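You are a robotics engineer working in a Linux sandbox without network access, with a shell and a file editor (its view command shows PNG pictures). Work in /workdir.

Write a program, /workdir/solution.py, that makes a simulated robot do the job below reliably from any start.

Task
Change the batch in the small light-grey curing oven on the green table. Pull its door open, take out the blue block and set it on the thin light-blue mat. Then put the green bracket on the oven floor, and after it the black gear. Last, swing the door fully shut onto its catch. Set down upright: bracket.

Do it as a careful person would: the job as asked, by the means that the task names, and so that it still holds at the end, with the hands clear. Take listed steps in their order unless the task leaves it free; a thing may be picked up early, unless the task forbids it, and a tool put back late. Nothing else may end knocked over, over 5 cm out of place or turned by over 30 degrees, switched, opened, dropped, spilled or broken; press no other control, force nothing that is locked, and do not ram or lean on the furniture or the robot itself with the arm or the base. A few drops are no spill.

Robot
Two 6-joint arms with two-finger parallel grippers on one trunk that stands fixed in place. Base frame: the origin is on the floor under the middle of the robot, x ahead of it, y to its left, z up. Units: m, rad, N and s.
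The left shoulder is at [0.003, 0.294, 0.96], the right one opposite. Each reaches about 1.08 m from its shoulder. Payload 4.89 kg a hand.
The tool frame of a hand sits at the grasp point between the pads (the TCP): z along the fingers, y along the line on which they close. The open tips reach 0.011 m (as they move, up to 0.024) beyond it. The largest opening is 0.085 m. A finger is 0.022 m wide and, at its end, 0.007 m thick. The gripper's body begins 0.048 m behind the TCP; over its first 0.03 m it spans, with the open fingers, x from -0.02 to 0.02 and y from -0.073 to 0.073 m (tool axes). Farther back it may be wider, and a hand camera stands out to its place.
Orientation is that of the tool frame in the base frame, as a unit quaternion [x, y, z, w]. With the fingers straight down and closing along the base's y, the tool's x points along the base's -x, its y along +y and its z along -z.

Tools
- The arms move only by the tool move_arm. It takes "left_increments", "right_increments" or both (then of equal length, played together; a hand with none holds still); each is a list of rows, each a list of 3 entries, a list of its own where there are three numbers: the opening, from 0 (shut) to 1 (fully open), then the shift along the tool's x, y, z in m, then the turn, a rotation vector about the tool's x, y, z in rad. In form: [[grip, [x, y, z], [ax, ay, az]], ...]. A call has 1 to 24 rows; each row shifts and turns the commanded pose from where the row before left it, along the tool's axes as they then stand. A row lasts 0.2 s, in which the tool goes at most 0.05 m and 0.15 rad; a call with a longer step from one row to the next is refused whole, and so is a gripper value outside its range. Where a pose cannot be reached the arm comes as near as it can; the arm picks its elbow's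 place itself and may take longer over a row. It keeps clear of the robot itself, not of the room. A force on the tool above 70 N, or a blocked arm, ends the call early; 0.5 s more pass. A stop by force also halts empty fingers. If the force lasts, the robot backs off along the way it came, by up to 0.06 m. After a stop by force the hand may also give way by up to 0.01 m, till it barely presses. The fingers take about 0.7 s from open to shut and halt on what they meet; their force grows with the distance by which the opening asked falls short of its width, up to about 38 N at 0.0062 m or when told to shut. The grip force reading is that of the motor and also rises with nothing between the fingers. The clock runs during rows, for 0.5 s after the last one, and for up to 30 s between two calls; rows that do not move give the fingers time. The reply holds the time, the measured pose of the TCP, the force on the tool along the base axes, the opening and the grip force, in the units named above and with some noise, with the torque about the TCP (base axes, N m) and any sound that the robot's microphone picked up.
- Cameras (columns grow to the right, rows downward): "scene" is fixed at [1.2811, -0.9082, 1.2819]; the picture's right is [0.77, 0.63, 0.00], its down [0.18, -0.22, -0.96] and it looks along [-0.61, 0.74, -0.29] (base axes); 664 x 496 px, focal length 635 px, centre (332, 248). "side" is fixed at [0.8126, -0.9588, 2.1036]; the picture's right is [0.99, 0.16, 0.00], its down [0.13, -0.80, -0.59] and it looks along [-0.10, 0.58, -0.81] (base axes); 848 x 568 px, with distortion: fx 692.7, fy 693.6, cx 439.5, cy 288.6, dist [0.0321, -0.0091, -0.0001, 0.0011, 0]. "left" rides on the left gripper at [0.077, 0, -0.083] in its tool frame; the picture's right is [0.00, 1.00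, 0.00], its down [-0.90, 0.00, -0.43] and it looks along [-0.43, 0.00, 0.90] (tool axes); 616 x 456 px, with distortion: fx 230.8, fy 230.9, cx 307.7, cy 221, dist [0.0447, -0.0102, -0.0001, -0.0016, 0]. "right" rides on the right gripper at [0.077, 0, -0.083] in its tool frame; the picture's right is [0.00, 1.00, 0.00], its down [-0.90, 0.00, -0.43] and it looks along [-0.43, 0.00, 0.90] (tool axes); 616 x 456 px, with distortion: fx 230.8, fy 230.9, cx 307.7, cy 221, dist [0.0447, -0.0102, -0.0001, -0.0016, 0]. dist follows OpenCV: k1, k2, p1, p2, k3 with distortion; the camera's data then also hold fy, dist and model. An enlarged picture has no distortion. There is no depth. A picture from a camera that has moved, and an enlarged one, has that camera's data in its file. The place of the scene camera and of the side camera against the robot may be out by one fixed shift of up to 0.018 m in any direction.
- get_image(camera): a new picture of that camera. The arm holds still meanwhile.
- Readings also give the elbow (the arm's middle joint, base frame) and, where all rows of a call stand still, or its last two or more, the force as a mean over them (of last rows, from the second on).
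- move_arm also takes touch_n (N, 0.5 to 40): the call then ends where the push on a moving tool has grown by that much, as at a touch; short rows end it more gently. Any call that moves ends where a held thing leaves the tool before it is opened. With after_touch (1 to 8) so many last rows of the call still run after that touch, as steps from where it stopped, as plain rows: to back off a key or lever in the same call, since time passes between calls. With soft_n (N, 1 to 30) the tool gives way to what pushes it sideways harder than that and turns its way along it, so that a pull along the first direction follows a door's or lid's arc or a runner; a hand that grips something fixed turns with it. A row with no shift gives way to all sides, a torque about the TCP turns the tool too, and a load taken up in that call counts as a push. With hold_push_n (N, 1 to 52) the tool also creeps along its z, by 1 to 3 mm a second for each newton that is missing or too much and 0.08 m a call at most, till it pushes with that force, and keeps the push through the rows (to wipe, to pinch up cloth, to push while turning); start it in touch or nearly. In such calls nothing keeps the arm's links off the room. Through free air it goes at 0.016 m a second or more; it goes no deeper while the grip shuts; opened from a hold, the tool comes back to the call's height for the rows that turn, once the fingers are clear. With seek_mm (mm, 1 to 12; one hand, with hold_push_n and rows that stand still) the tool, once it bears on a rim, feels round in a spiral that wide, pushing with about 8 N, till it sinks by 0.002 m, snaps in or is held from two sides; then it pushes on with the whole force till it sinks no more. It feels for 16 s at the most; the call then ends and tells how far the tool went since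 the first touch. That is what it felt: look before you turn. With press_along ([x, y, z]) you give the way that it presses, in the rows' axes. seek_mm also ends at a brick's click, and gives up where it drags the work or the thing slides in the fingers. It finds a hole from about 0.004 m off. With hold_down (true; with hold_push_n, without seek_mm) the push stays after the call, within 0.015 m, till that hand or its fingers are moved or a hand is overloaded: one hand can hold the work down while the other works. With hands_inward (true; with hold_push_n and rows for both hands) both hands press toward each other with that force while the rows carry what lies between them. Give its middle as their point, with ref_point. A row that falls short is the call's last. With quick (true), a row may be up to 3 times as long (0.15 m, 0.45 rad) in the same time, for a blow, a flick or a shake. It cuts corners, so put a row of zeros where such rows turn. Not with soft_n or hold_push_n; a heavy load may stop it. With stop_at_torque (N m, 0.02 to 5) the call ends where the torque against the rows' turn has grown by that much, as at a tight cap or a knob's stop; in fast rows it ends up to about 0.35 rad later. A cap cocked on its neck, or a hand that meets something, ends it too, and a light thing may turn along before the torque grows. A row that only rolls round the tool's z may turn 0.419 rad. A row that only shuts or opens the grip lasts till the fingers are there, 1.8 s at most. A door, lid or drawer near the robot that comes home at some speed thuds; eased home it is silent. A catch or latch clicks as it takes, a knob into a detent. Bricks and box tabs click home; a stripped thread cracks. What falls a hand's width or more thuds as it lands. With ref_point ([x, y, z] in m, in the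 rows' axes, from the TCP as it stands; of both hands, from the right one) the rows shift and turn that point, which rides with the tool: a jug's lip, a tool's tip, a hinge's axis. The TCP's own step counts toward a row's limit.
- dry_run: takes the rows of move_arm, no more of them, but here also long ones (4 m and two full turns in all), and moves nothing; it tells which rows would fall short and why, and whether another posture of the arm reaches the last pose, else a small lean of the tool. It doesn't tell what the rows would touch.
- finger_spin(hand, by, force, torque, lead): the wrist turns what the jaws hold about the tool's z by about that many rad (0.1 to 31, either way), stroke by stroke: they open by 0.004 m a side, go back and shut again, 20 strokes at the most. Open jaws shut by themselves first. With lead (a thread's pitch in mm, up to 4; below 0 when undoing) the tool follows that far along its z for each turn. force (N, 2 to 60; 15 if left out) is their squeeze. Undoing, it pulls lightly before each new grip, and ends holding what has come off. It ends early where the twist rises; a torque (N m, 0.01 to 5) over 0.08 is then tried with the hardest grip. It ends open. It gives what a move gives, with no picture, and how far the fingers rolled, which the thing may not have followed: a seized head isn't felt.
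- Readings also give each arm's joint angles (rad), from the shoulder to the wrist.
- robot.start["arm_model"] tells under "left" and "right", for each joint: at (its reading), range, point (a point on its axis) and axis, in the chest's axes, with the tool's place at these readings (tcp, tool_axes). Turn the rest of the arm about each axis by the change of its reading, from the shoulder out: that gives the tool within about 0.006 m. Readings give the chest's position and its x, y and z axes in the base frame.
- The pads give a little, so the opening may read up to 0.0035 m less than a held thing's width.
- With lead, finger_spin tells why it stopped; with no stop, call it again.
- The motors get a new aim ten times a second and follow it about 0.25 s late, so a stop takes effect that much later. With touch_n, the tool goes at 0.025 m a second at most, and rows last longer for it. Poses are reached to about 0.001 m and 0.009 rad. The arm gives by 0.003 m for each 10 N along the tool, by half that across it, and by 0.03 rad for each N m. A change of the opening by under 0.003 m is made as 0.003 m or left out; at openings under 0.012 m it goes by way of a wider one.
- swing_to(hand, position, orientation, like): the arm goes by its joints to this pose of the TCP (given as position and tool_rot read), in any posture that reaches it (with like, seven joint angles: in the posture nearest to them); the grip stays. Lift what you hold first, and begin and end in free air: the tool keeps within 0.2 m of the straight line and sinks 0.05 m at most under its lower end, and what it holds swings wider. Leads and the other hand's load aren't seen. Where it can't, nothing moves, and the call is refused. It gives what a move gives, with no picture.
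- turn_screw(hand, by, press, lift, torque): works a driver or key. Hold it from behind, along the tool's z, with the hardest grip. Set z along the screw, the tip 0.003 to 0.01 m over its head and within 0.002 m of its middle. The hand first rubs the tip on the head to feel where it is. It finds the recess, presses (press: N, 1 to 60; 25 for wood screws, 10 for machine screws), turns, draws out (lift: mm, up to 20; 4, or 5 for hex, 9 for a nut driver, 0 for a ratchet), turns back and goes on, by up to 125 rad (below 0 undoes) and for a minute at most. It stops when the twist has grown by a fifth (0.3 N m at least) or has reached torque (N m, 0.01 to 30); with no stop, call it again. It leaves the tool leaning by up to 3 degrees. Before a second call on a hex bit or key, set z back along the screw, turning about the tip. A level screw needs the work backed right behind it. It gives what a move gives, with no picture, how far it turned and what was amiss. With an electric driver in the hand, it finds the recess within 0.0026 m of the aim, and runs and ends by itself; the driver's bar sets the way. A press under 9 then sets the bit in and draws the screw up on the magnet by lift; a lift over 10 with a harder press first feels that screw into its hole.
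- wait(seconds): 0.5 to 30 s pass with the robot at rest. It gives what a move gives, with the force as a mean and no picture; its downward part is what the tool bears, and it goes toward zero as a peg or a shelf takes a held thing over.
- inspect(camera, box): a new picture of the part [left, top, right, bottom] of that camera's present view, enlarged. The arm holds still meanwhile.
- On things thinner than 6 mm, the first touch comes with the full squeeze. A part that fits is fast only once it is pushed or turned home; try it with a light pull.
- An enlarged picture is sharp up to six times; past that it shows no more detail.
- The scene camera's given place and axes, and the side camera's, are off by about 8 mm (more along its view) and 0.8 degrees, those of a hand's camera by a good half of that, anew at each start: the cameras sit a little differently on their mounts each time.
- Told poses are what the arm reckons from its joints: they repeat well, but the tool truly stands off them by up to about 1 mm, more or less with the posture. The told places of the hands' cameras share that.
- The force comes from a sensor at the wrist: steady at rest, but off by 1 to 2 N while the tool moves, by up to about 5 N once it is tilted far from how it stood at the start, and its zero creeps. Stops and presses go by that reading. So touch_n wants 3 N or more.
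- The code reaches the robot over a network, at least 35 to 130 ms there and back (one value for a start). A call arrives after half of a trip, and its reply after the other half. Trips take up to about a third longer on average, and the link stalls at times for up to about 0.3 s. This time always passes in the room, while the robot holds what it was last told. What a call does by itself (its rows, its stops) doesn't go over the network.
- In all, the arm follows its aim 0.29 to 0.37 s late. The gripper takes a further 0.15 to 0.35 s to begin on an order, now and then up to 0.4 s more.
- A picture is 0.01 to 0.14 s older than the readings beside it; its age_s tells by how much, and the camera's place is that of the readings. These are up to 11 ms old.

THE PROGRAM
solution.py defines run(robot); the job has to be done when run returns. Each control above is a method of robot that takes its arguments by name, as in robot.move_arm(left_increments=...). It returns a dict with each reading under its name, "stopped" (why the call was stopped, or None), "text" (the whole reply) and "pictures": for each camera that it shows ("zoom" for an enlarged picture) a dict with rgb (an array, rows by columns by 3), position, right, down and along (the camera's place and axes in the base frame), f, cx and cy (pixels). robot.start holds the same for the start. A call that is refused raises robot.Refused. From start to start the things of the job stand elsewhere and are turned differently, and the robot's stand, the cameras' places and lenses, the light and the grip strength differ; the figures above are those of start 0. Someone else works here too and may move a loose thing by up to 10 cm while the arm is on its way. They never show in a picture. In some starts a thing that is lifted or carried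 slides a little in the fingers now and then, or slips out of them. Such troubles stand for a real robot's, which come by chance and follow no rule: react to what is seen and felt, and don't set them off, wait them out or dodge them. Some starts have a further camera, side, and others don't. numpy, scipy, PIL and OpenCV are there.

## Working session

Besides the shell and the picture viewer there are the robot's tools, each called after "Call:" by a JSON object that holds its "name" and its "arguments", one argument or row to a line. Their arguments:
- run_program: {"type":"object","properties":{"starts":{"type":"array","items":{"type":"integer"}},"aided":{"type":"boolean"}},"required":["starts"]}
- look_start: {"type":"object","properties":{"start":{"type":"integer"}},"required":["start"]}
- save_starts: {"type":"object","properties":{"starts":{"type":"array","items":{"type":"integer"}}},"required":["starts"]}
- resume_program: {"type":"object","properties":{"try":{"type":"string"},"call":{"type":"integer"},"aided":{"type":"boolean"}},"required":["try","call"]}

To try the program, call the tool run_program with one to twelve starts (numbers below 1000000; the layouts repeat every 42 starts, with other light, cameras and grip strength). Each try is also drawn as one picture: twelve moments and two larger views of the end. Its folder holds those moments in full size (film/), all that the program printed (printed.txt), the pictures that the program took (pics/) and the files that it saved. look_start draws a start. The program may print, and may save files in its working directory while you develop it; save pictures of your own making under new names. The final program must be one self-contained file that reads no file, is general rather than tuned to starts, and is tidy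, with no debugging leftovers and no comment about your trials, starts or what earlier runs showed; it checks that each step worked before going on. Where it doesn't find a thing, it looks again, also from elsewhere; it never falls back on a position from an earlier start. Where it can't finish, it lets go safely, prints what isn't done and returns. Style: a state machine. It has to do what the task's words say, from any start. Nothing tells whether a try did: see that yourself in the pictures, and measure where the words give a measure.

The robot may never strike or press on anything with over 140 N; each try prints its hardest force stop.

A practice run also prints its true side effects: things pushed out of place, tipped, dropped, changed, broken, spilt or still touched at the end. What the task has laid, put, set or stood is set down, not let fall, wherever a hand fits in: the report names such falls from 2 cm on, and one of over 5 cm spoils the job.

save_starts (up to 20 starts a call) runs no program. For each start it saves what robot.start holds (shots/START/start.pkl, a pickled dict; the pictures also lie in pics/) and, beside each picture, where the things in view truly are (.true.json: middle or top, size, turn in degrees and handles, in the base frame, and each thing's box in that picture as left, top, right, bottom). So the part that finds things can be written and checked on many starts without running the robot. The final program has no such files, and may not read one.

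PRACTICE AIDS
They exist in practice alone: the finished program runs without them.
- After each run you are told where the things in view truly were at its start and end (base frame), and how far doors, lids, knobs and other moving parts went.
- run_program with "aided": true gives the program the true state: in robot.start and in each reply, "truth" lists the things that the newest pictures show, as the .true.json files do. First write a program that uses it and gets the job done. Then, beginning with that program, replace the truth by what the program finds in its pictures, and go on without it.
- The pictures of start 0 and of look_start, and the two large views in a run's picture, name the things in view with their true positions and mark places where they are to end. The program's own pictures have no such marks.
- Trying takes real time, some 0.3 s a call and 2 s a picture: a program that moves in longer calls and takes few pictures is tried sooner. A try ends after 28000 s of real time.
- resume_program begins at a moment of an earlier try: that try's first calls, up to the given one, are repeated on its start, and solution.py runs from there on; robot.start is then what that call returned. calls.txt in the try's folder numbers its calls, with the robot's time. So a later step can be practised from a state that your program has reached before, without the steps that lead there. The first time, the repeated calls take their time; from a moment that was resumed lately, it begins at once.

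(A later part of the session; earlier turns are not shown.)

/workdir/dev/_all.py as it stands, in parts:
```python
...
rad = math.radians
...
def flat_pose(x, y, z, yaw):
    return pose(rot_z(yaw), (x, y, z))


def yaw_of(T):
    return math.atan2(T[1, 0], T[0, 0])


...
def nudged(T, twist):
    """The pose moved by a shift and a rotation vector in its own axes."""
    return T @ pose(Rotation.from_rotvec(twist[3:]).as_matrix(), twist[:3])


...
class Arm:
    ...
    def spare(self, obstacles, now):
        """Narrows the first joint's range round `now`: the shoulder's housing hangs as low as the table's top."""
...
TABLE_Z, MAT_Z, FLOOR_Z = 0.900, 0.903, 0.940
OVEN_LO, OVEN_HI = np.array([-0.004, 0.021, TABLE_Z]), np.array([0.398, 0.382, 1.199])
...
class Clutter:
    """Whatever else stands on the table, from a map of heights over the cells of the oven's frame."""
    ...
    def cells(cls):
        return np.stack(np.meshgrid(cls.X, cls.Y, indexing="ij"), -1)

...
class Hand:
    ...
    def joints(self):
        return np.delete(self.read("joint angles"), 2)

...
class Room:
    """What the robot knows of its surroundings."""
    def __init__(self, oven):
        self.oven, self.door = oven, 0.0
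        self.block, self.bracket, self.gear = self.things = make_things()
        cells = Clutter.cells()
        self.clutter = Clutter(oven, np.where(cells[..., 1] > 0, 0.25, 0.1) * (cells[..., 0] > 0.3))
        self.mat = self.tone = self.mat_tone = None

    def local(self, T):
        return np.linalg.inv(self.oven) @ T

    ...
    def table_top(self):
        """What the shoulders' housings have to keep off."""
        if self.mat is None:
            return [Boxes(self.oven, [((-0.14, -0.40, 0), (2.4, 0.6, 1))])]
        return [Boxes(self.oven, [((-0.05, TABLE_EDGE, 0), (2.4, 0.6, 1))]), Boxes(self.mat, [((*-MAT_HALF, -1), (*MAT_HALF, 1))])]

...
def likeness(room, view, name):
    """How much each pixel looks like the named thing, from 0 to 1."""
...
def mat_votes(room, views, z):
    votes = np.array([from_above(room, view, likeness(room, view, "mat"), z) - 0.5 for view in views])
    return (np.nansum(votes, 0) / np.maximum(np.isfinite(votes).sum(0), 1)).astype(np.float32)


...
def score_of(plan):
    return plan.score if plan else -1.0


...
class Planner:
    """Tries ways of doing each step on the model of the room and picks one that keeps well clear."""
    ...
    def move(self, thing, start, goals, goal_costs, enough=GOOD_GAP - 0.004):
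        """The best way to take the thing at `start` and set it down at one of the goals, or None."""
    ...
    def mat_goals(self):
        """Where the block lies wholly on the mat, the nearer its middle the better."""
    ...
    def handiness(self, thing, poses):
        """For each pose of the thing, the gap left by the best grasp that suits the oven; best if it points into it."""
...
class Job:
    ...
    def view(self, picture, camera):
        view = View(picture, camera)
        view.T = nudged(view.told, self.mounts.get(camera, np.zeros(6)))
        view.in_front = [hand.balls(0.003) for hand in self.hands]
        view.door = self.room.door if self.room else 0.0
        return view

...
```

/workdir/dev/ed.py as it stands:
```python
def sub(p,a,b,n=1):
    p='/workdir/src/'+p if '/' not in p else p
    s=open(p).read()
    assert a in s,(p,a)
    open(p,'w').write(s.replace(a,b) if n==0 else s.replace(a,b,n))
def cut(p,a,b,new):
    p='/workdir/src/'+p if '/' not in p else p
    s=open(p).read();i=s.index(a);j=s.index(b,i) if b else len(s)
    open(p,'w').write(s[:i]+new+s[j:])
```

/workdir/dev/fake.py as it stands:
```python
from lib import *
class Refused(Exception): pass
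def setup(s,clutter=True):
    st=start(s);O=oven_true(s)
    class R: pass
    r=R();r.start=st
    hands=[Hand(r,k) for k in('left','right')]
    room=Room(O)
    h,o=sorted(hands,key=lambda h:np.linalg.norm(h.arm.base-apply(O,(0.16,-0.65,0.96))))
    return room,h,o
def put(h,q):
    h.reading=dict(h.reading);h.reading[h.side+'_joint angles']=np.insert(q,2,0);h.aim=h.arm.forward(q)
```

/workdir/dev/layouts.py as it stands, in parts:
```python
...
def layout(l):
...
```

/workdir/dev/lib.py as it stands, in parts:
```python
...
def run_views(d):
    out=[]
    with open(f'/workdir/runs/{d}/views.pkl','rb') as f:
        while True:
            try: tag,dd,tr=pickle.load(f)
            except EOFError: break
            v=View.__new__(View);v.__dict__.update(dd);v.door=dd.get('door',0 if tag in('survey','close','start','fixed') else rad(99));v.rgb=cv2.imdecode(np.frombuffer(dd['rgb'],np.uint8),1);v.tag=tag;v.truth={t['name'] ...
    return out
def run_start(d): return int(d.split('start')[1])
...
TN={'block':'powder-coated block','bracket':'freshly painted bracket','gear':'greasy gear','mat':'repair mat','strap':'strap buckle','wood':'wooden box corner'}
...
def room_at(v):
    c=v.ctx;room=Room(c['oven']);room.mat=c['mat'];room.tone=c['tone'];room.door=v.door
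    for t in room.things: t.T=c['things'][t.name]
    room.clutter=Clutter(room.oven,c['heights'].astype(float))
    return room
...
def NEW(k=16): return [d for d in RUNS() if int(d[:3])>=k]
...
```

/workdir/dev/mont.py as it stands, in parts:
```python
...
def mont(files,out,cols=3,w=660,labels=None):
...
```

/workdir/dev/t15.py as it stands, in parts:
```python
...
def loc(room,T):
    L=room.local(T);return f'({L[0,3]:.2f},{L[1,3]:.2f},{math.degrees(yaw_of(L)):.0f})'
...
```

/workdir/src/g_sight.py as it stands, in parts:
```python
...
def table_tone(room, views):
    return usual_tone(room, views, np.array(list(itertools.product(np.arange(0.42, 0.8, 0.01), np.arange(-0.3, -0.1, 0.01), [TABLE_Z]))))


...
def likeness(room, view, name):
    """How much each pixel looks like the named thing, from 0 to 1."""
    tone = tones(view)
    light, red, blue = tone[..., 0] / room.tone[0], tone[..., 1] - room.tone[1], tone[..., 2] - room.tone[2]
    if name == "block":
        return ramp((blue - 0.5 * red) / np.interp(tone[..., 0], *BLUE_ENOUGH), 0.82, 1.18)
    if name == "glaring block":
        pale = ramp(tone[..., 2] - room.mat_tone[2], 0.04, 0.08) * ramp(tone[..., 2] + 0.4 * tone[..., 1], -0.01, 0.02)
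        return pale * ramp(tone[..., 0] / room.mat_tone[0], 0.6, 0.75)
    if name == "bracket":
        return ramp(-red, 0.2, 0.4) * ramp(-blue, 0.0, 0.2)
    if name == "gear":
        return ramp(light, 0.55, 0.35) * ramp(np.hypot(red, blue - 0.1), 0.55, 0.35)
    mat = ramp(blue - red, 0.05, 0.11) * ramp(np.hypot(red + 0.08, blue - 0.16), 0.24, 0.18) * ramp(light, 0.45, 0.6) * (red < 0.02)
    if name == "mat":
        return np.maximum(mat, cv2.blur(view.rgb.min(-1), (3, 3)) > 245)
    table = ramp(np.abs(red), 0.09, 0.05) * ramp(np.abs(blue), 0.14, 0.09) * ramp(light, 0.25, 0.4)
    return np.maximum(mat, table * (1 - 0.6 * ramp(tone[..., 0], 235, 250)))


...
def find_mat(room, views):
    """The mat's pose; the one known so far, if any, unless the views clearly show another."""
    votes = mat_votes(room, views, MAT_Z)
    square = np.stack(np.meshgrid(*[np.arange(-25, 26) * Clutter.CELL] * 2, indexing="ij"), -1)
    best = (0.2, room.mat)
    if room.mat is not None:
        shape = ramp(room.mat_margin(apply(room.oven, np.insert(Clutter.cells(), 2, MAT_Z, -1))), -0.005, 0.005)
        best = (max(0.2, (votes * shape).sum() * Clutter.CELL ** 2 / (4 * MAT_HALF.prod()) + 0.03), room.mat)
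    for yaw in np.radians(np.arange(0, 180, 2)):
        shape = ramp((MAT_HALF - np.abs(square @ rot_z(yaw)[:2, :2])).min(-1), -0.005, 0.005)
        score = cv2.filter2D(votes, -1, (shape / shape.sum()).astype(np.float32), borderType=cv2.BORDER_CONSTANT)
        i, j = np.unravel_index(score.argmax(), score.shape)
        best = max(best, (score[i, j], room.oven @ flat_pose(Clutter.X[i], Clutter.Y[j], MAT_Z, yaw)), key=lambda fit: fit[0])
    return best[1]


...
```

```bash
cd /workdir/dev; cat > real.py <<'E'
from mc import *
def real_room(d,n):
    V=run_views(d);v=min(V,key=lambda v:abs(v.ctx['n']-n));room=room_at(v);room.mat_tone=v.ctx['mat_tone']
    _,h,o=setup(run_start(d)%42)
    for hand in(h,o):
        put(hand,v.ctx['joints'][hand.side=='right'])
    h.opening=0;h.arm.spare(room.table_top(),h.joints()[0]);o.arm.spare(room.table_top(),o.joints()[0])
    return room,Planner(room,h,o)
E
cat > t41.py <<'E'
from real import *
room,P=real_room('027_start235',300);b=room.block
print([loc(room,t.T) for t in room.things],loc(room,room.mat),np.degrees(room.door),P.arm.low[0],P.arm.high[0])
G=P.mat_goals()
for y in(0.07,0.1,0.135):
  for x in(0.07,0.1,0.13,0.16,0.19,0.22):
    Ts=room.oven@np.array([flat_pose(x,y,FLOOR_Z,rad(a)) for a in range(45,160,10)])
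    t=time.time()
    print(x,y,' '.join(f'{h*1000:4.0f}/{max(score_of(P.move(b,T,*G))*1000,-1):<3.0f}' if h>0 else '   .    ' for h,T in zip(P.handiness(b,Ts),Ts)),f'{time.time()-t:.0f}s')
E
python3 t41.py
```

```text
['(0.10,0.13,88)', '(0.49,-0.21,-12)', '(0.35,-0.27,45)'] (0.15,-0.01,-0) 103.0 -2.9 2.9
0.07 0.07    .        .        .        .        .        .        0/-1    13/-1    25/-1    30/-1    30/-1     .     0s
0.1 0.07    .        .        .        .        4/-1    15/-1    26/-1    30/-1    30/-1    30/-1    28/-1     .     0s
0.13 0.07    .        .        7/-1    27/-1    30/-1    30/-1    30/-1    30/-1    30/-1    30/-1    11/-1     .     0s
0.16 0.07    .       11/-1    30/-1    30/-1    30/-1    30/-1    30/-1    30/-1    30/-1    20/-1     .        .     0s
0.19 0.07   10/-1    30/-1    30/-1    30/-1    30/-1    30/-1    21/-1    17/-1    15/-1     .        .        .     0s
0.22 0.07   30/-1    30/-1    30/-1    28/-1    17/-1     5/-1     .        .        .        .        .        .     0s
0.07 0.1    .        .        .        .        .        .        2/-1    17/-1    25/-1    30/-1    21/-1     .     0s
0.1 0.1    .        .        .        .        3/-1    15/-1    29/-1    30/-1    30/-1    30/-1     4/-1     .     0s
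0.13 0.1    .        .        2/-1    24/-1    30/-1    30/-1    30/-1    30/-1    30/-1    18/-1     .        .     0s
0.16 0.1    .        1/-1    22/-1    30/-1    30/-1    30/-1    30/-1    30/-1    23/-1     .        .        .     0s
0.19 0.1    .       24/-1    30/-1    30/-1    30/-1    27/-1    19/-1    13/-1     0/-1     .        .        .     0s
0.22 0.1   16/-1    30/-1    30/-1    23/-1    11/-1     .        .        .        .        .        .        .     0s
0.07 0.135    .        .        .        .        .        .        2/-1    15/-1    25/-1    23/-1     .        .     0s
0.1 0.135    .        .        .        .        3/-1    16/-1    29/-1    30/-1    30/-1    14/-1     .        .     0s
0.13 0.135    .        .        .       16/-1    30/-1    30/-1    30/-1    30/-1    27/-1     .        .        .     0s
0.16 0.135    .        .       11/-1    21/-1    30/-1    30/-1    30/-1    30/-1     4/-1     .        .        .     0s
0.19 0.135    .        9/-1    15/-1    21/-1    30/-1    26/-1    17/-1     4/-1     .        .        .        .     0s
0.22 0.135    4/-1    30/-1    15/-1    22/-1    11/-1     .        .        .        .        .        .        .     0s
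```

```bash
cd /workdir/dev; cat > t42.py <<'E'
from real import *
d=sys.argv[1]
V=run_views(d);c=V[-1].ctx;S_=[v for v in V if v.tag=='survey']
for v in S_: v.T=nudged(v.told,c['mounts'][v.camera])
room=room_at(V[-1]);room.door=0;print(room.tone,c['mat_tone'])
ims=[]
for v in S_[:5]:
    ims+=[v.rgb[:,:,::-1],cv2.cvtColor((likeness(room,v,'mat')*255).astype(np.uint8),cv2.COLOR_GRAY2BGR)]
ims.append(cv2.resize(cv2.cvtColor(((mat_votes(room,S_,MAT_Z).T[::-1]+.5)*255).astype(np.uint8),cv2.COLOR_GRAY2BGR),(616,456),interpolation=0))
mont(ims,'m1.png',4,400,['']*len(ims))
E
python3 t42.py 027_start235; python3 -c "
from layouts import *
print(sorted((layout(l)[TN['mat']][:3]) for l in range(42)))"
```

```text
[ 1.8393259e+02 -1.7234449e-01 -6.5917663e-02] [ 2.5539667e+02 -2.4644712e-01  3.6201343e-02]
[(0.063, -0.18, -180), (0.066, -0.18, -180), (0.07, -0.18, -180), (0.077, -0.18, -180), (0.086, -0.18, -180), (0.089, -0.181, -180), (0.093, -0.18, -180), (0.094, -0.18, -180), (0.106, -0.18, -180), (0.11, -0.18, -180), (0.112, -0.18, -180), (0.124, -0.188, 106), (0.124, -0.18, -180), (0.124, -0.176, 82), (0.125, -0.169, 75), (0.132, -0.201, 87), (0.134, -0.181, -180), (0.138, -0.18, 78), (0.14, -0.178, 93), (0.148, -0.18, -180), (0.149, -0.173, 85), (0.15, -0.182, 86), (0.15, -0.178, 105), (0.153, -0.181, -180), (0.156, -0.18, -180), (0.159, -0.18, -180), (0.161, -0.182, 103), (0.163, -0.216, -83), (0.165, -0.187, 86), (0.165, -0.183, -95), (0.175, -0.217, -90), (0.185, -0.175, -112), (0.196, -0.214, -96), (0.198, -0.191, 98), (0.201, -0.177, -81), (0.202, -0.213, -89), (0.209, -0.177, 78), (0.223, -0.165, -72), (0.227, -0.18, -180), (0.238, -0.18, -180), (0.246, -0.165, -72), (0.248, -0.18, -180)]
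```

View /workdir/dev/m1.png

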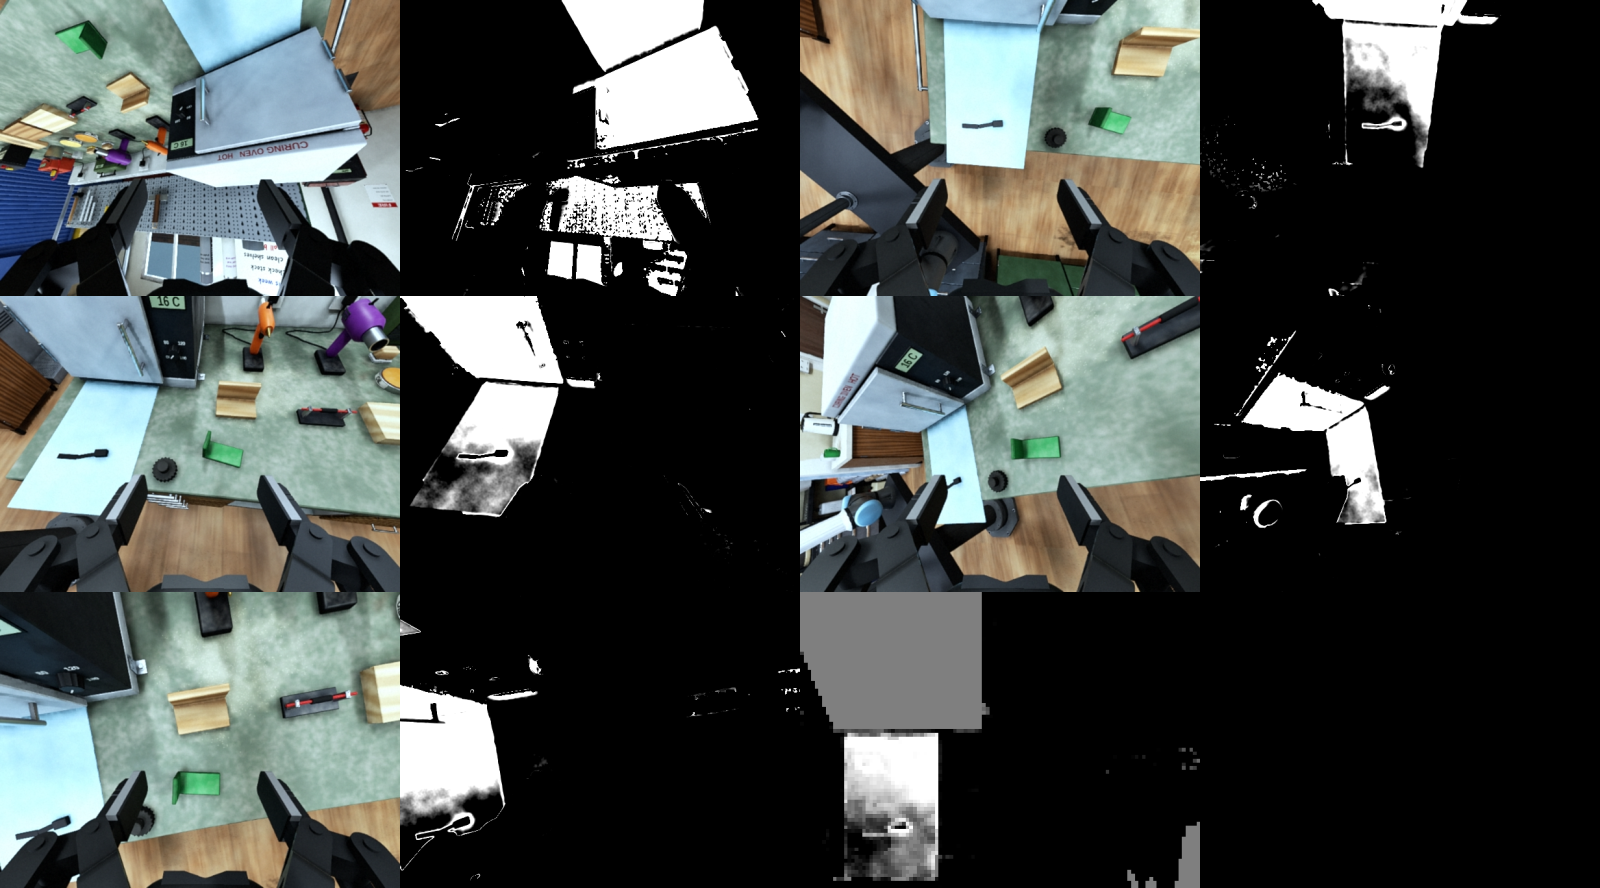

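```bash
cd /workdir; python3 - <<'E'
import sys; sys.path.insert(0,'dev')
from ed import *
sub('g_sight.py','''return np.maximum(mat, cv2.blur(view.rgb.min(-1), (3, 3)) > 245)''','''return np.maximum(mat, cv2.blur(view.rgb[..., 1:].min(-1), (3, 3)) > 238)''')
sub('g_sight.py','''    votes = mat_votes(room, views, MAT_Z)
''','''    votes = mat_votes(room, views, MAT_Z)
    votes[Clutter.cells()[..., 1] > OVEN_LO[1] + 0.01] = -0.5
''')
E
cd dev; cat > t43.py <<'E'
from real import *
from layouts import layout
ims=[];lab=[]
for d in NEW(14):
    try: V=run_views(d);c=V[-1].ctx;S_=[v for v in V if v.tag=='survey'];assert S_ and c['mounts']
    except Exception: continue
    for v in S_: v.T=nudged(v.told,c['mounts'][v.camera])
    room=Room(c['oven']);room.tone=table_tone(room,S_)
    M=room.local(find_mat(room,S_));x,y,a=layout(run_start(d)%42)[TN['mat']][:3]
    e=(round((M[0,3]-x)*1000),round((M[1,3]-y)*1000),round((math.degrees(yaw_of(M))-a+90)%180-90))
    ims.append(cv2.resize(cv2.cvtColor(((mat_votes(room,S_,MAT_Z).T[::-1][30:,:70]+.5)*255).astype(np.uint8),cv2.COLOR_GRAY2BGR),(210,150),interpolation=0));lab.append(d[9:]+' %d %d %d'%e)
mont(ims,'m1.png',8,210,lab)
E
python3 t43.py
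```

```text
(no output)
```

View /workdir/dev/m1.png

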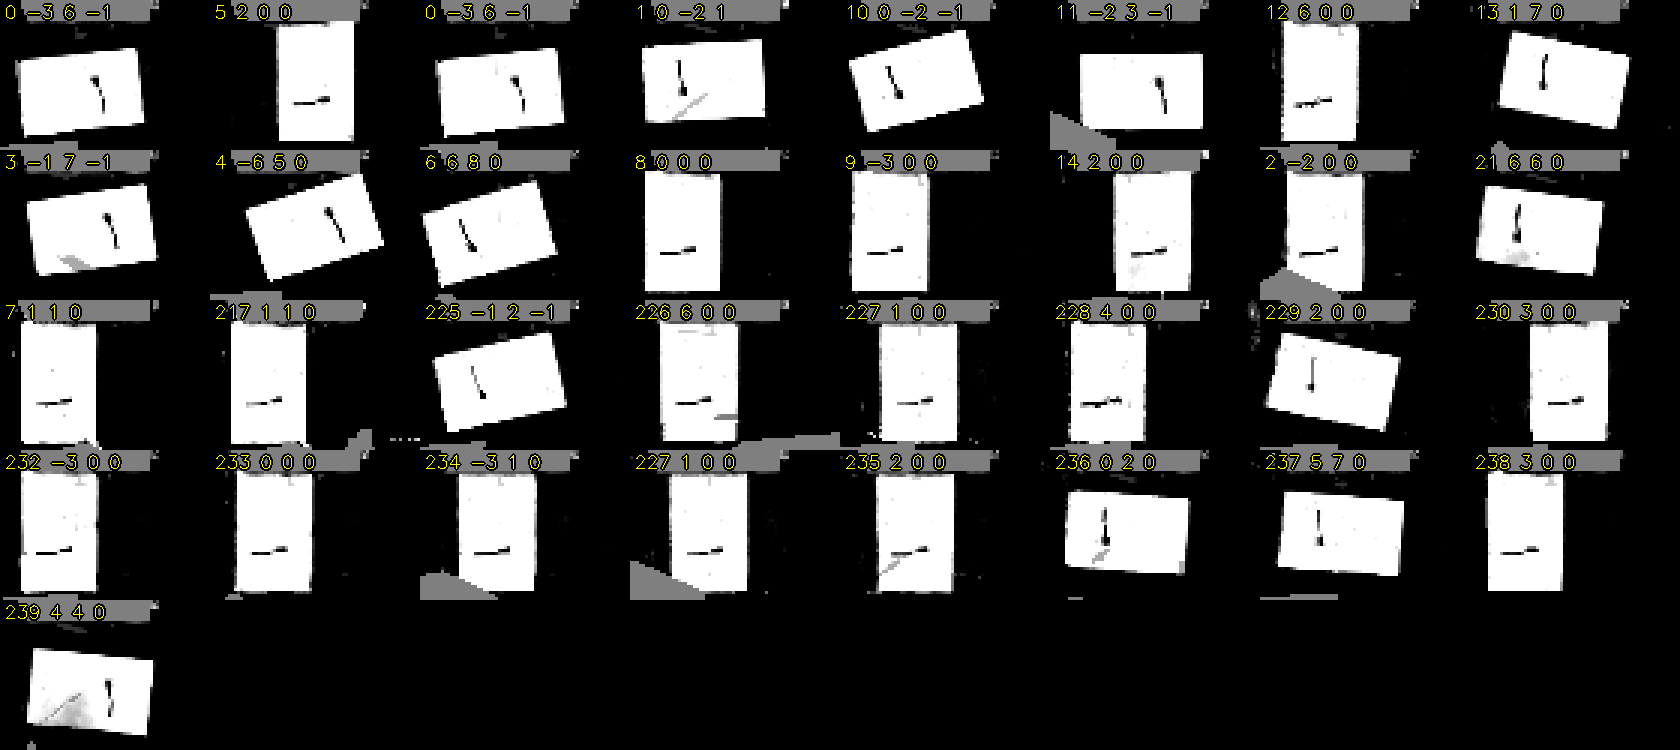

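```bash
cd /workdir; ls; ls dev src; wc -l src/*.py; cat dev/build.sh; nproc; free -m
```

```text
__pycache__
dev
pics
runs
shots
solution.py
src
start0
dev:
_all.py
_e.py
blocks.py
build.sh
cams.pkl
ck.py
dbg.py
ed.py
ev.py
exp1.py
exp2.py
exp3.py
exp4.py
exp5.py
exp6.py
exp7.py
exph.py
fake.py
feas.py
inoven.pkl
layouts.py
lib.py
lk.py
log.sh
m1.png
m2.png
mc.py
measure.py
mont.py
o1.txt
o2.txt
pv.py
real.py
sol_020.py
sol_027.py
src_old
src_v2
summ.py
summ2.py
t1.py
t10.py
t11.py
t12.py
t13.py
t14.py
t15.py
t16.py
t17.py
t18.py
t19.py
t2.py
t20.py
t21.py
t22.py
t23.py
t24.py
t25.py
t26.py
t27.py
t28.py
t29.py
t3.py
t30.py
t31.py
t32.py
t33.py
t34.py
t35.py
t36.py
t37.py
t38.py
t39.py
t4.py
t40.py
t41.py
t42.py
t43.py
t5.py
t6.py
t7.py
t8.out
t8.py
t9.py

src:
a_base.py
b_arm.py
c_world.py
d_motion.py
e_oven.py
f_things.py
g_sight.py
h_plans.py
i_job.py
   163 src/a_base.py
   140 src/b_arm.py
   232 src/c_world.py
    95 src/d_motion.py
   181 src/e_oven.py
   107 src/f_things.py
   242 src/g_sight.py
   417 src/h_plans.py
   473 src/i_job.py
  2050 total
#!/bin/bash
# build.sh [exp file] : dev build
cd /workdir
if [ -n "$1" ]; then cat $(ls src/*.py) dev/dbg.py $1 > solution.py; else cat src/*.py dev/dbg.py > solution.py; fi
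python3 -m py_compile solution.py
2
               total        used        free      shared  buff/cache   available
Mem:            3984         341        2528          13        1339        3643
Swap:              0           0           0
```

```bash
cd /workdir; cat src/a_base.py src/b_arm.py
```

```text
import collections
import itertools
import math

import cv2
import numpy as np
from scipy import ndimage, optimize
from scipy.spatial.transform import Rotation

rad = math.radians
UP = np.array([0.0, 0.0, 1.0])


class Trouble(Exception):
    """A step could not be carried out."""


# ---------------------------------------------------------------------------
# Poses and cameras
# ---------------------------------------------------------------------------

def pose(rot=None, pos=None):
    T = np.eye(4)
    if rot is not None:
        T[:3, :3] = rot
    if pos is not None:
        T[:3, 3] = pos
    return T


def rot_z(angle):
    c, s = math.cos(angle), math.sin(angle)
    return np.array([[c, -s, 0.0], [s, c, 0.0], [0.0, 0.0, 1.0]])


def flat_pose(x, y, z, yaw):
    return pose(rot_z(yaw), (x, y, z))


def yaw_of(T):
    return math.atan2(T[1, 0], T[0, 0])


def apply(T, points):
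    return np.asarray(points, float) @ T[:3, :3].T + T[:3, 3]


def shifted(T, step):
    """The pose, or each of the poses, moved by a step given in the base frame."""
    T = np.array(T)
    T[..., :3, 3] += step
    return T


def backed(T, distance):
    """The tool pose drawn back along its fingers."""
    return shifted(T, -distance * T[:3, 2])


def nudged(T, twist):
    """The pose moved by a shift and a rotation vector in its own axes."""
    return T @ pose(Rotation.from_rotvec(twist[3:]).as_matrix(), twist[:3])


def wrap(angle):
    return (angle + np.pi) % (2 * np.pi) - np.pi


def tool_axes(heading, pitch, roll=0.0):
    """Tool axes for fingers that point along `heading`, `pitch` below level.

    With roll 0 the jaws close level and the camera is on top; with roll pi it is underneath.
    """
    ch, sh, cp, sp = math.cos(heading), math.sin(heading), math.cos(pitch), math.sin(pitch)
    level = np.array([[sp * ch, sh, cp * ch], [sp * sh, -ch, cp * sh], [cp, 0.0, -sp]])
    return level @ rot_z(roll)


def pose_gap(A, B):
    turn = Rotation.from_matrix(A[:3, :3].T @ B[:3, :3]).magnitude()
    return float(np.linalg.norm(A[:3, 3] - B[:3, 3])), float(turn)


def between(A, B, step=0.01, turn=0.05):
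    """Poses on the straight way from A (left out) to B."""
    far, angle = pose_gap(A, B)
    n = max(1, math.ceil(far / step), math.ceil(angle / turn))
    vec = Rotation.from_matrix(A[:3, :3].T @ B[:3, :3]).as_rotvec()
    t = np.arange(1, n + 1)[:, None] / n
    out = np.tile(np.eye(4), (n, 1, 1))
    out[:, :3, :3] = A[:3, :3] @ Rotation.from_rotvec(t * vec).as_matrix()
    out[:, :3, 3] = A[:3, 3] + t * (B[:3, 3] - A[:3, 3])
    return out


def through(corners, step=0.025, turn=0.12):
    """Poses on the straight ways from each corner to the next, the first corner included."""
    return np.vstack([corners[0][None]] + [between(a, b, step, turn) for a, b in zip(corners, corners[1:])])


class View:
    """A picture with the place and lens of its camera."""

    def __init__(self, picture, camera):
        self.camera = camera
        self.rgb = np.ascontiguousarray(picture["rgb"], np.uint8)
        axes = np.column_stack([picture["right"], picture["down"], picture["along"]])
        self.told = pose(Rotation.from_matrix(axes).as_matrix(), picture["position"])
        self.T = self.told
        self.f = np.array([picture["f"], picture.get("fy", picture["f"])], float)
        self.c = np.array([picture["cx"], picture["cy"]], float) - 0.5
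        self.dist = np.array(picture.get("dist", np.zeros(5)), float)
        self.size = np.array(self.rgb.shape[1::-1])
        self.in_front, self.door = [], 0.0

    def _distorted(self, x, y):
        k1, k2, p1, p2, k3 = self.dist
        r2 = np.minimum(x * x + y * y, 3.5)
        gain = 1 + r2 * (k1 + r2 * (k2 + r2 * k3))
        return (x * gain + 2 * p1 * x * y + p2 * (r2 + 2 * x * x),
                y * gain + p1 * (r2 + 2 * y * y) + 2 * p2 * x * y)

    def project(self, points, T=None):
        """Pixels of points in the base frame; those behind the camera land far outside."""
        T = self.T if T is None else T
        p = (np.asarray(points) - T[:3, 3]) @ T[:3, :3]
        depth = np.maximum(p[..., 2], 1e-3)
        x, y = np.clip(p[..., 0] / depth, -9, 9), np.clip(p[..., 1] / depth, -9, 9)
        if self.dist.any():
            x, y = self._distorted(x, y)
        x = np.where(p[..., 2] > 0.01, x, 99.0)
        return np.stack([x, y], -1) * self.f + self.c

    def rays(self, pixels):
        seen = (np.asarray(pixels, float) - self.c) / self.f
        xy = seen.copy()
        for _ in range(8 if self.dist.any() else 0):
            xy += seen - np.stack(self._distorted(xy[..., 0], xy[..., 1]), -1)
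        return np.concatenate([xy, np.ones_like(xy[..., :1])], -1) @ self.T[:3, :3].T

    def on_level(self, pixels, z):
        """The points at height z that the pixels show."""
        d = self.rays(pixels)
        reach = (z - self.T[2, 3]) / np.minimum(d[..., 2:], -1e-3)
        return self.T[:3, 3] + d * reach

    def inside(self, pixels, margin=0.0):
        return ((pixels >= margin) & (pixels <= self.size - 1 - margin)).all(-1)

    def grey(self):
        return cv2.cvtColor(self.rgb, cv2.COLOR_RGB2GRAY).astype(np.float32)

    def unblocked(self):
        """1 where none of the balls `in_front` (the robot) covers the picture, else 0."""
        mask = np.ones(self.rgb.shape[:2], np.float32)
        for middles, radii in self.in_front:
            depths = (middles - self.T[:3, 3]) @ self.T[:3, 2]
            for pixel, radius, depth in zip(self.project(middles), radii, depths):
                if depth > 1.2 * radius and self.inside(pixel, -300):
                    cv2.circle(mask, pixel.round().astype(int).tolist(), int(1.1 * self.f[0] * radius / depth + 2), 0.0, -1)
        return mask


# ---------------------------------------------------------------------------
# Arm kinematics and shape
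# ---------------------------------------------------------------------------

UPPER_ARM, FOREARM, WRIST_LINK, HAND_LENGTH = 0.425, 0.392, 0.1, 0.242
SHOULDER_SIDE, ELBOW_SIDE, WRIST_SIDE = 0.138, 0.007, 0.134
MAX_OPENING = 0.085
HAND_CAMERA = np.array([0.077, 0.0, -0.083])
JOINT_LOW = np.array([-2.90, -1.55, 0.20, -1.08, 0.25, -3.02])
JOINT_HIGH = np.array([2.90, 1.85, 2.75, 4.68, 2.80, 3.02])


def ball_row(a, b, radius, spacing=0.8):
    """Balls (x, y, z, r) that fill a capsule."""
    a, b = np.array(a, float), np.array(b, float)
    n = max(1, math.ceil(np.linalg.norm(b - a) / (radius * spacing)))
    return np.column_stack([np.linspace(a, b, n + 1), np.full(n + 1, radius)])


def tip_reach(opening):
    """How far the fingertips stand out beyond the TCP."""
    return math.sqrt(0.0575 ** 2 - (opening / 2 - 0.0057) ** 2) - 0.033


def finger_balls(opening):
    """The two pads and their backs in the tool frame."""
    tip, half = tip_reach(opening), opening / 2
    rows = []
    for side in (-1, 1):
        for x in (-0.0075, 0.0075):
            y = side * (half + 0.004)
            rows.append(ball_row((x, y, tip - 0.0035), (x, y, tip - 0.0335), 0.0045, 1.7))
        rows.append(ball_row((0, side * (half + 0.007), tip - 0.025), (0, side * (half + 0.012), tip - 0.05), 0.012, 1.1))
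    return np.vstack(rows)


def hand_balls(opening):
    """The gripper's linkage and body, its camera and the box opposite the camera, in the tool frame."""
    tip, half = tip_reach(opening), opening / 2
    rows = [ball_row((0, 0, -0.095), (0, 0, -0.135), 0.042, 0.5),
            [(0.08, 0, -0.09, 0.026), (0.056, 0, -0.104, 0.016), (-0.041, 0, -0.1, 0.014)],
            [(-0.05, y, z, 0.006) for y in (-0.01, 0.0, 0.01) for z in (-0.085, -0.115)]]
    for side in (-1, 1):
        knuckle = side * (0.052 + 0.22 * half)
        rows.append(np.linspace((0, side * (half + 0.019), tip - 0.052, 0.014), (0, knuckle, -0.077, 0.015), 4))
        rows.append(np.linspace((0, side * (half + 0.004), tip - 0.05, 0.019), (0, side * 0.03, -0.08, 0.025), 3))
    return np.vstack(rows)


class Arm:
    """Kinematics of one arm. The left arm is the mirror image of the right one."""

    SHOULDER = np.vstack([ball_row((0, -0.01, 0), (0, 0.155, 0), 0.064), ball_row((0, 0, -0.1), (0, 0, 0.025), 0.064)])
    HOUSING = np.array(list(itertools.product(np.linspace(-0.049, 0.049, 9), np.linspace(0.07, 0.205, 16), [-0.06])))
    UPPER = np.vstack([ball_row((0, SHOULDER_SIDE, 0.06), (0, SHOULDER_SIDE, 0.38), 0.054),
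                       ball_row((0, 0.015, UPPER_ARM), (0, 0.155, UPPER_ARM), 0.064)])
    FORE = np.vstack([ball_row((0, ELBOW_SIDE, 0.07), (0, ELBOW_SIDE, 0.36), 0.043),
                      ball_row((0, -0.03, FOREARM), (0, 0.1, FOREARM), 0.045)])
    WRIST = ball_row((-0.028, WRIST_SIDE, 0), (0.07, WRIST_SIDE, 0), 0.044, 0.6)
    FLANGE = ball_row((0, 0, -HAND_LENGTH - 0.032), (0, 0, -0.16), 0.045, 0.6)

    def __init__(self, side, start):
        self.side = side
        self.mirror = np.array([1.0, -1.0 if side == "left" else 1.0, 1.0])
        self.base = np.add(start["chest position"], start["arm_model"][side]["point"][0])
        self.low, self.high = JOINT_LOW.copy(), JOINT_HIGH.copy()

    def _mirrored(self, R):
        return R * self.mirror[:, None] * self.mirror

    @staticmethod
    def _links(q):
        """Axes and origins of shoulder, upper arm, forearm, wrist and tool, unmirrored."""
        zero = np.zeros(len(q))
        ahead = np.stack([np.cos(q[:, 0]), np.sin(q[:, 0]), zero], -1)
        across = np.stack([-ahead[:, 1], ahead[:, 0], zero], -1)

        def leaning(angle):
            c, s = np.cos(angle)[:, None], np.sin(angle)[:, None]
            return np.stack([c * ahead - s * UP, across, s * ahead + c * UP], -1)

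        upper, fore, wrist = leaning(q[:, 1]), leaning(q[:, 1] + q[:, 2]), leaning(q[:, 1] + q[:, 2] - q[:, 3])
        elbow = UPPER_ARM * upper[:, :, 2]
        wrist_at = elbow + FOREARM * fore[:, :, 2]
        z = across * np.cos(q[:, 4:5]) - wrist[:, :, 2] * np.sin(q[:, 4:5])
        x = -wrist[:, :, 0] * np.cos(q[:, 5:6]) - np.cross(z, wrist[:, :, 0]) * np.sin(q[:, 5:6])
        tcp = wrist_at + WRIST_SIDE * across + WRIST_LINK * wrist[:, :, 0] + HAND_LENGTH * z
        origin = np.zeros_like(ahead)
        return ((leaning(zero), origin), (upper, origin), (fore, elbow), (wrist, wrist_at),
                (np.stack([x, np.cross(z, x), z], -1), tcp))

    def forward(self, q):
        R, p = self._links(np.atleast_2d(q))[-1]
        T = np.tile(np.eye(4), (len(p), 1, 1))
        T[:, :3, :3], T[:, :3, 3] = self._mirrored(R), p * self.mirror + self.base
        return T if np.ndim(q) == 2 else T[0]

    def inverse(self, T):
        """Joint angles (elbow up, wrist as at the start) for tool poses, and which of them can be had."""
        T = np.asarray(T).reshape(-1, 4, 4)
        R = self._mirrored(T[:, :3, :3])
        x, z = R[:, :, 0], R[:, :, 2]
        centre = (T[:, :3, 3] - self.base) * self.mirror - HAND_LENGTH * z
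        radius = np.maximum(np.hypot(centre[:, 0], centre[:, 1]), WRIST_SIDE)
        q0 = wrap(np.arctan2(centre[:, 1], centre[:, 0]) - np.arcsin(WRIST_SIDE / radius))
        ahead = np.stack([np.cos(q0), np.sin(q0), 0 * q0], -1)
        q4 = np.arccos(np.clip(z[:, 1] * ahead[:, 0] - z[:, 0] * ahead[:, 1], -1, 1))
        lean = np.arctan2(-(z * ahead).sum(-1), -z[:, 2])
        link = np.cos(lean)[:, None] * ahead - np.sin(lean)[:, None] * UP
        q5 = np.arctan2(-(x * np.cross(z, link)).sum(-1), -(x * link).sum(-1))
        wrist = centre - WRIST_LINK * link
        out, up = (wrist * ahead).sum(-1), wrist[:, 2]
        q2 = np.arccos(np.clip((out ** 2 + up ** 2 - UPPER_ARM ** 2 - FOREARM ** 2) / (2 * UPPER_ARM * FOREARM), -1, 1))
        q1 = np.arctan2(out, up) - np.arctan2(FOREARM * np.sin(q2), UPPER_ARM + FOREARM * np.cos(q2))
        q3 = wrap(q1 + q2 - lean - 1.8) + 1.8
        q = np.stack([q0, q1, q2, q3, q4, q5], -1)
        return q, self.allowed(q)

    def allowed(self, q):
        """Within the joints' ranges, and with the wrist well off the shoulder's axis."""
        out = (UPPER_ARM * np.sin(q[:, 1]) + FOREARM * np.sin(q[:, 1] + q[:, 2])
               + WRIST_LINK * np.cos(q[:, 1] + q[:, 2] - q[:, 3]))
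        return (q >= self.low).all(-1) & (q <= self.high).all(-1) & (out > 0.1)

    def spare(self, obstacles, now):
        """Narrows the first joint's range round `now`: the shoulder's housing hangs as low as the table's top."""
        q = np.zeros((291, 6))
        q[:, 0] = np.linspace(JOINT_LOW[0], JOINT_HIGH[0], len(q))
        outline = (self.HOUSING @ self._links(q)[0][0].transpose(0, 2, 1)) * self.mirror + self.base
        blocked = q[np.min([obstacle.distance(outline).min(1) for obstacle in obstacles], 0) < 0.003, 0]
        self.low[0] = min(now, blocked[blocked < now].max(initial=JOINT_LOW[0]))
        self.high[0] = max(now, blocked[blocked >= now].min(initial=JOINT_HIGH[0]))

    def balls(self, q, tool):
        """For each link, the middles (posture, ball, 3) and the radii of its balls; `tool` rides with the hand."""
        parts = (self.SHOULDER, self.UPPER, self.FORE, self.WRIST, np.vstack([self.FLANGE, tool]) * [*self.mirror, 1])
        return [((part[:, :3] @ R.transpose(0, 2, 1) + p[:, None]) * self.mirror + self.base, part[:, 3])
                for (R, p), part in zip(self._links(np.atleast_2d(q)), parts)]
```

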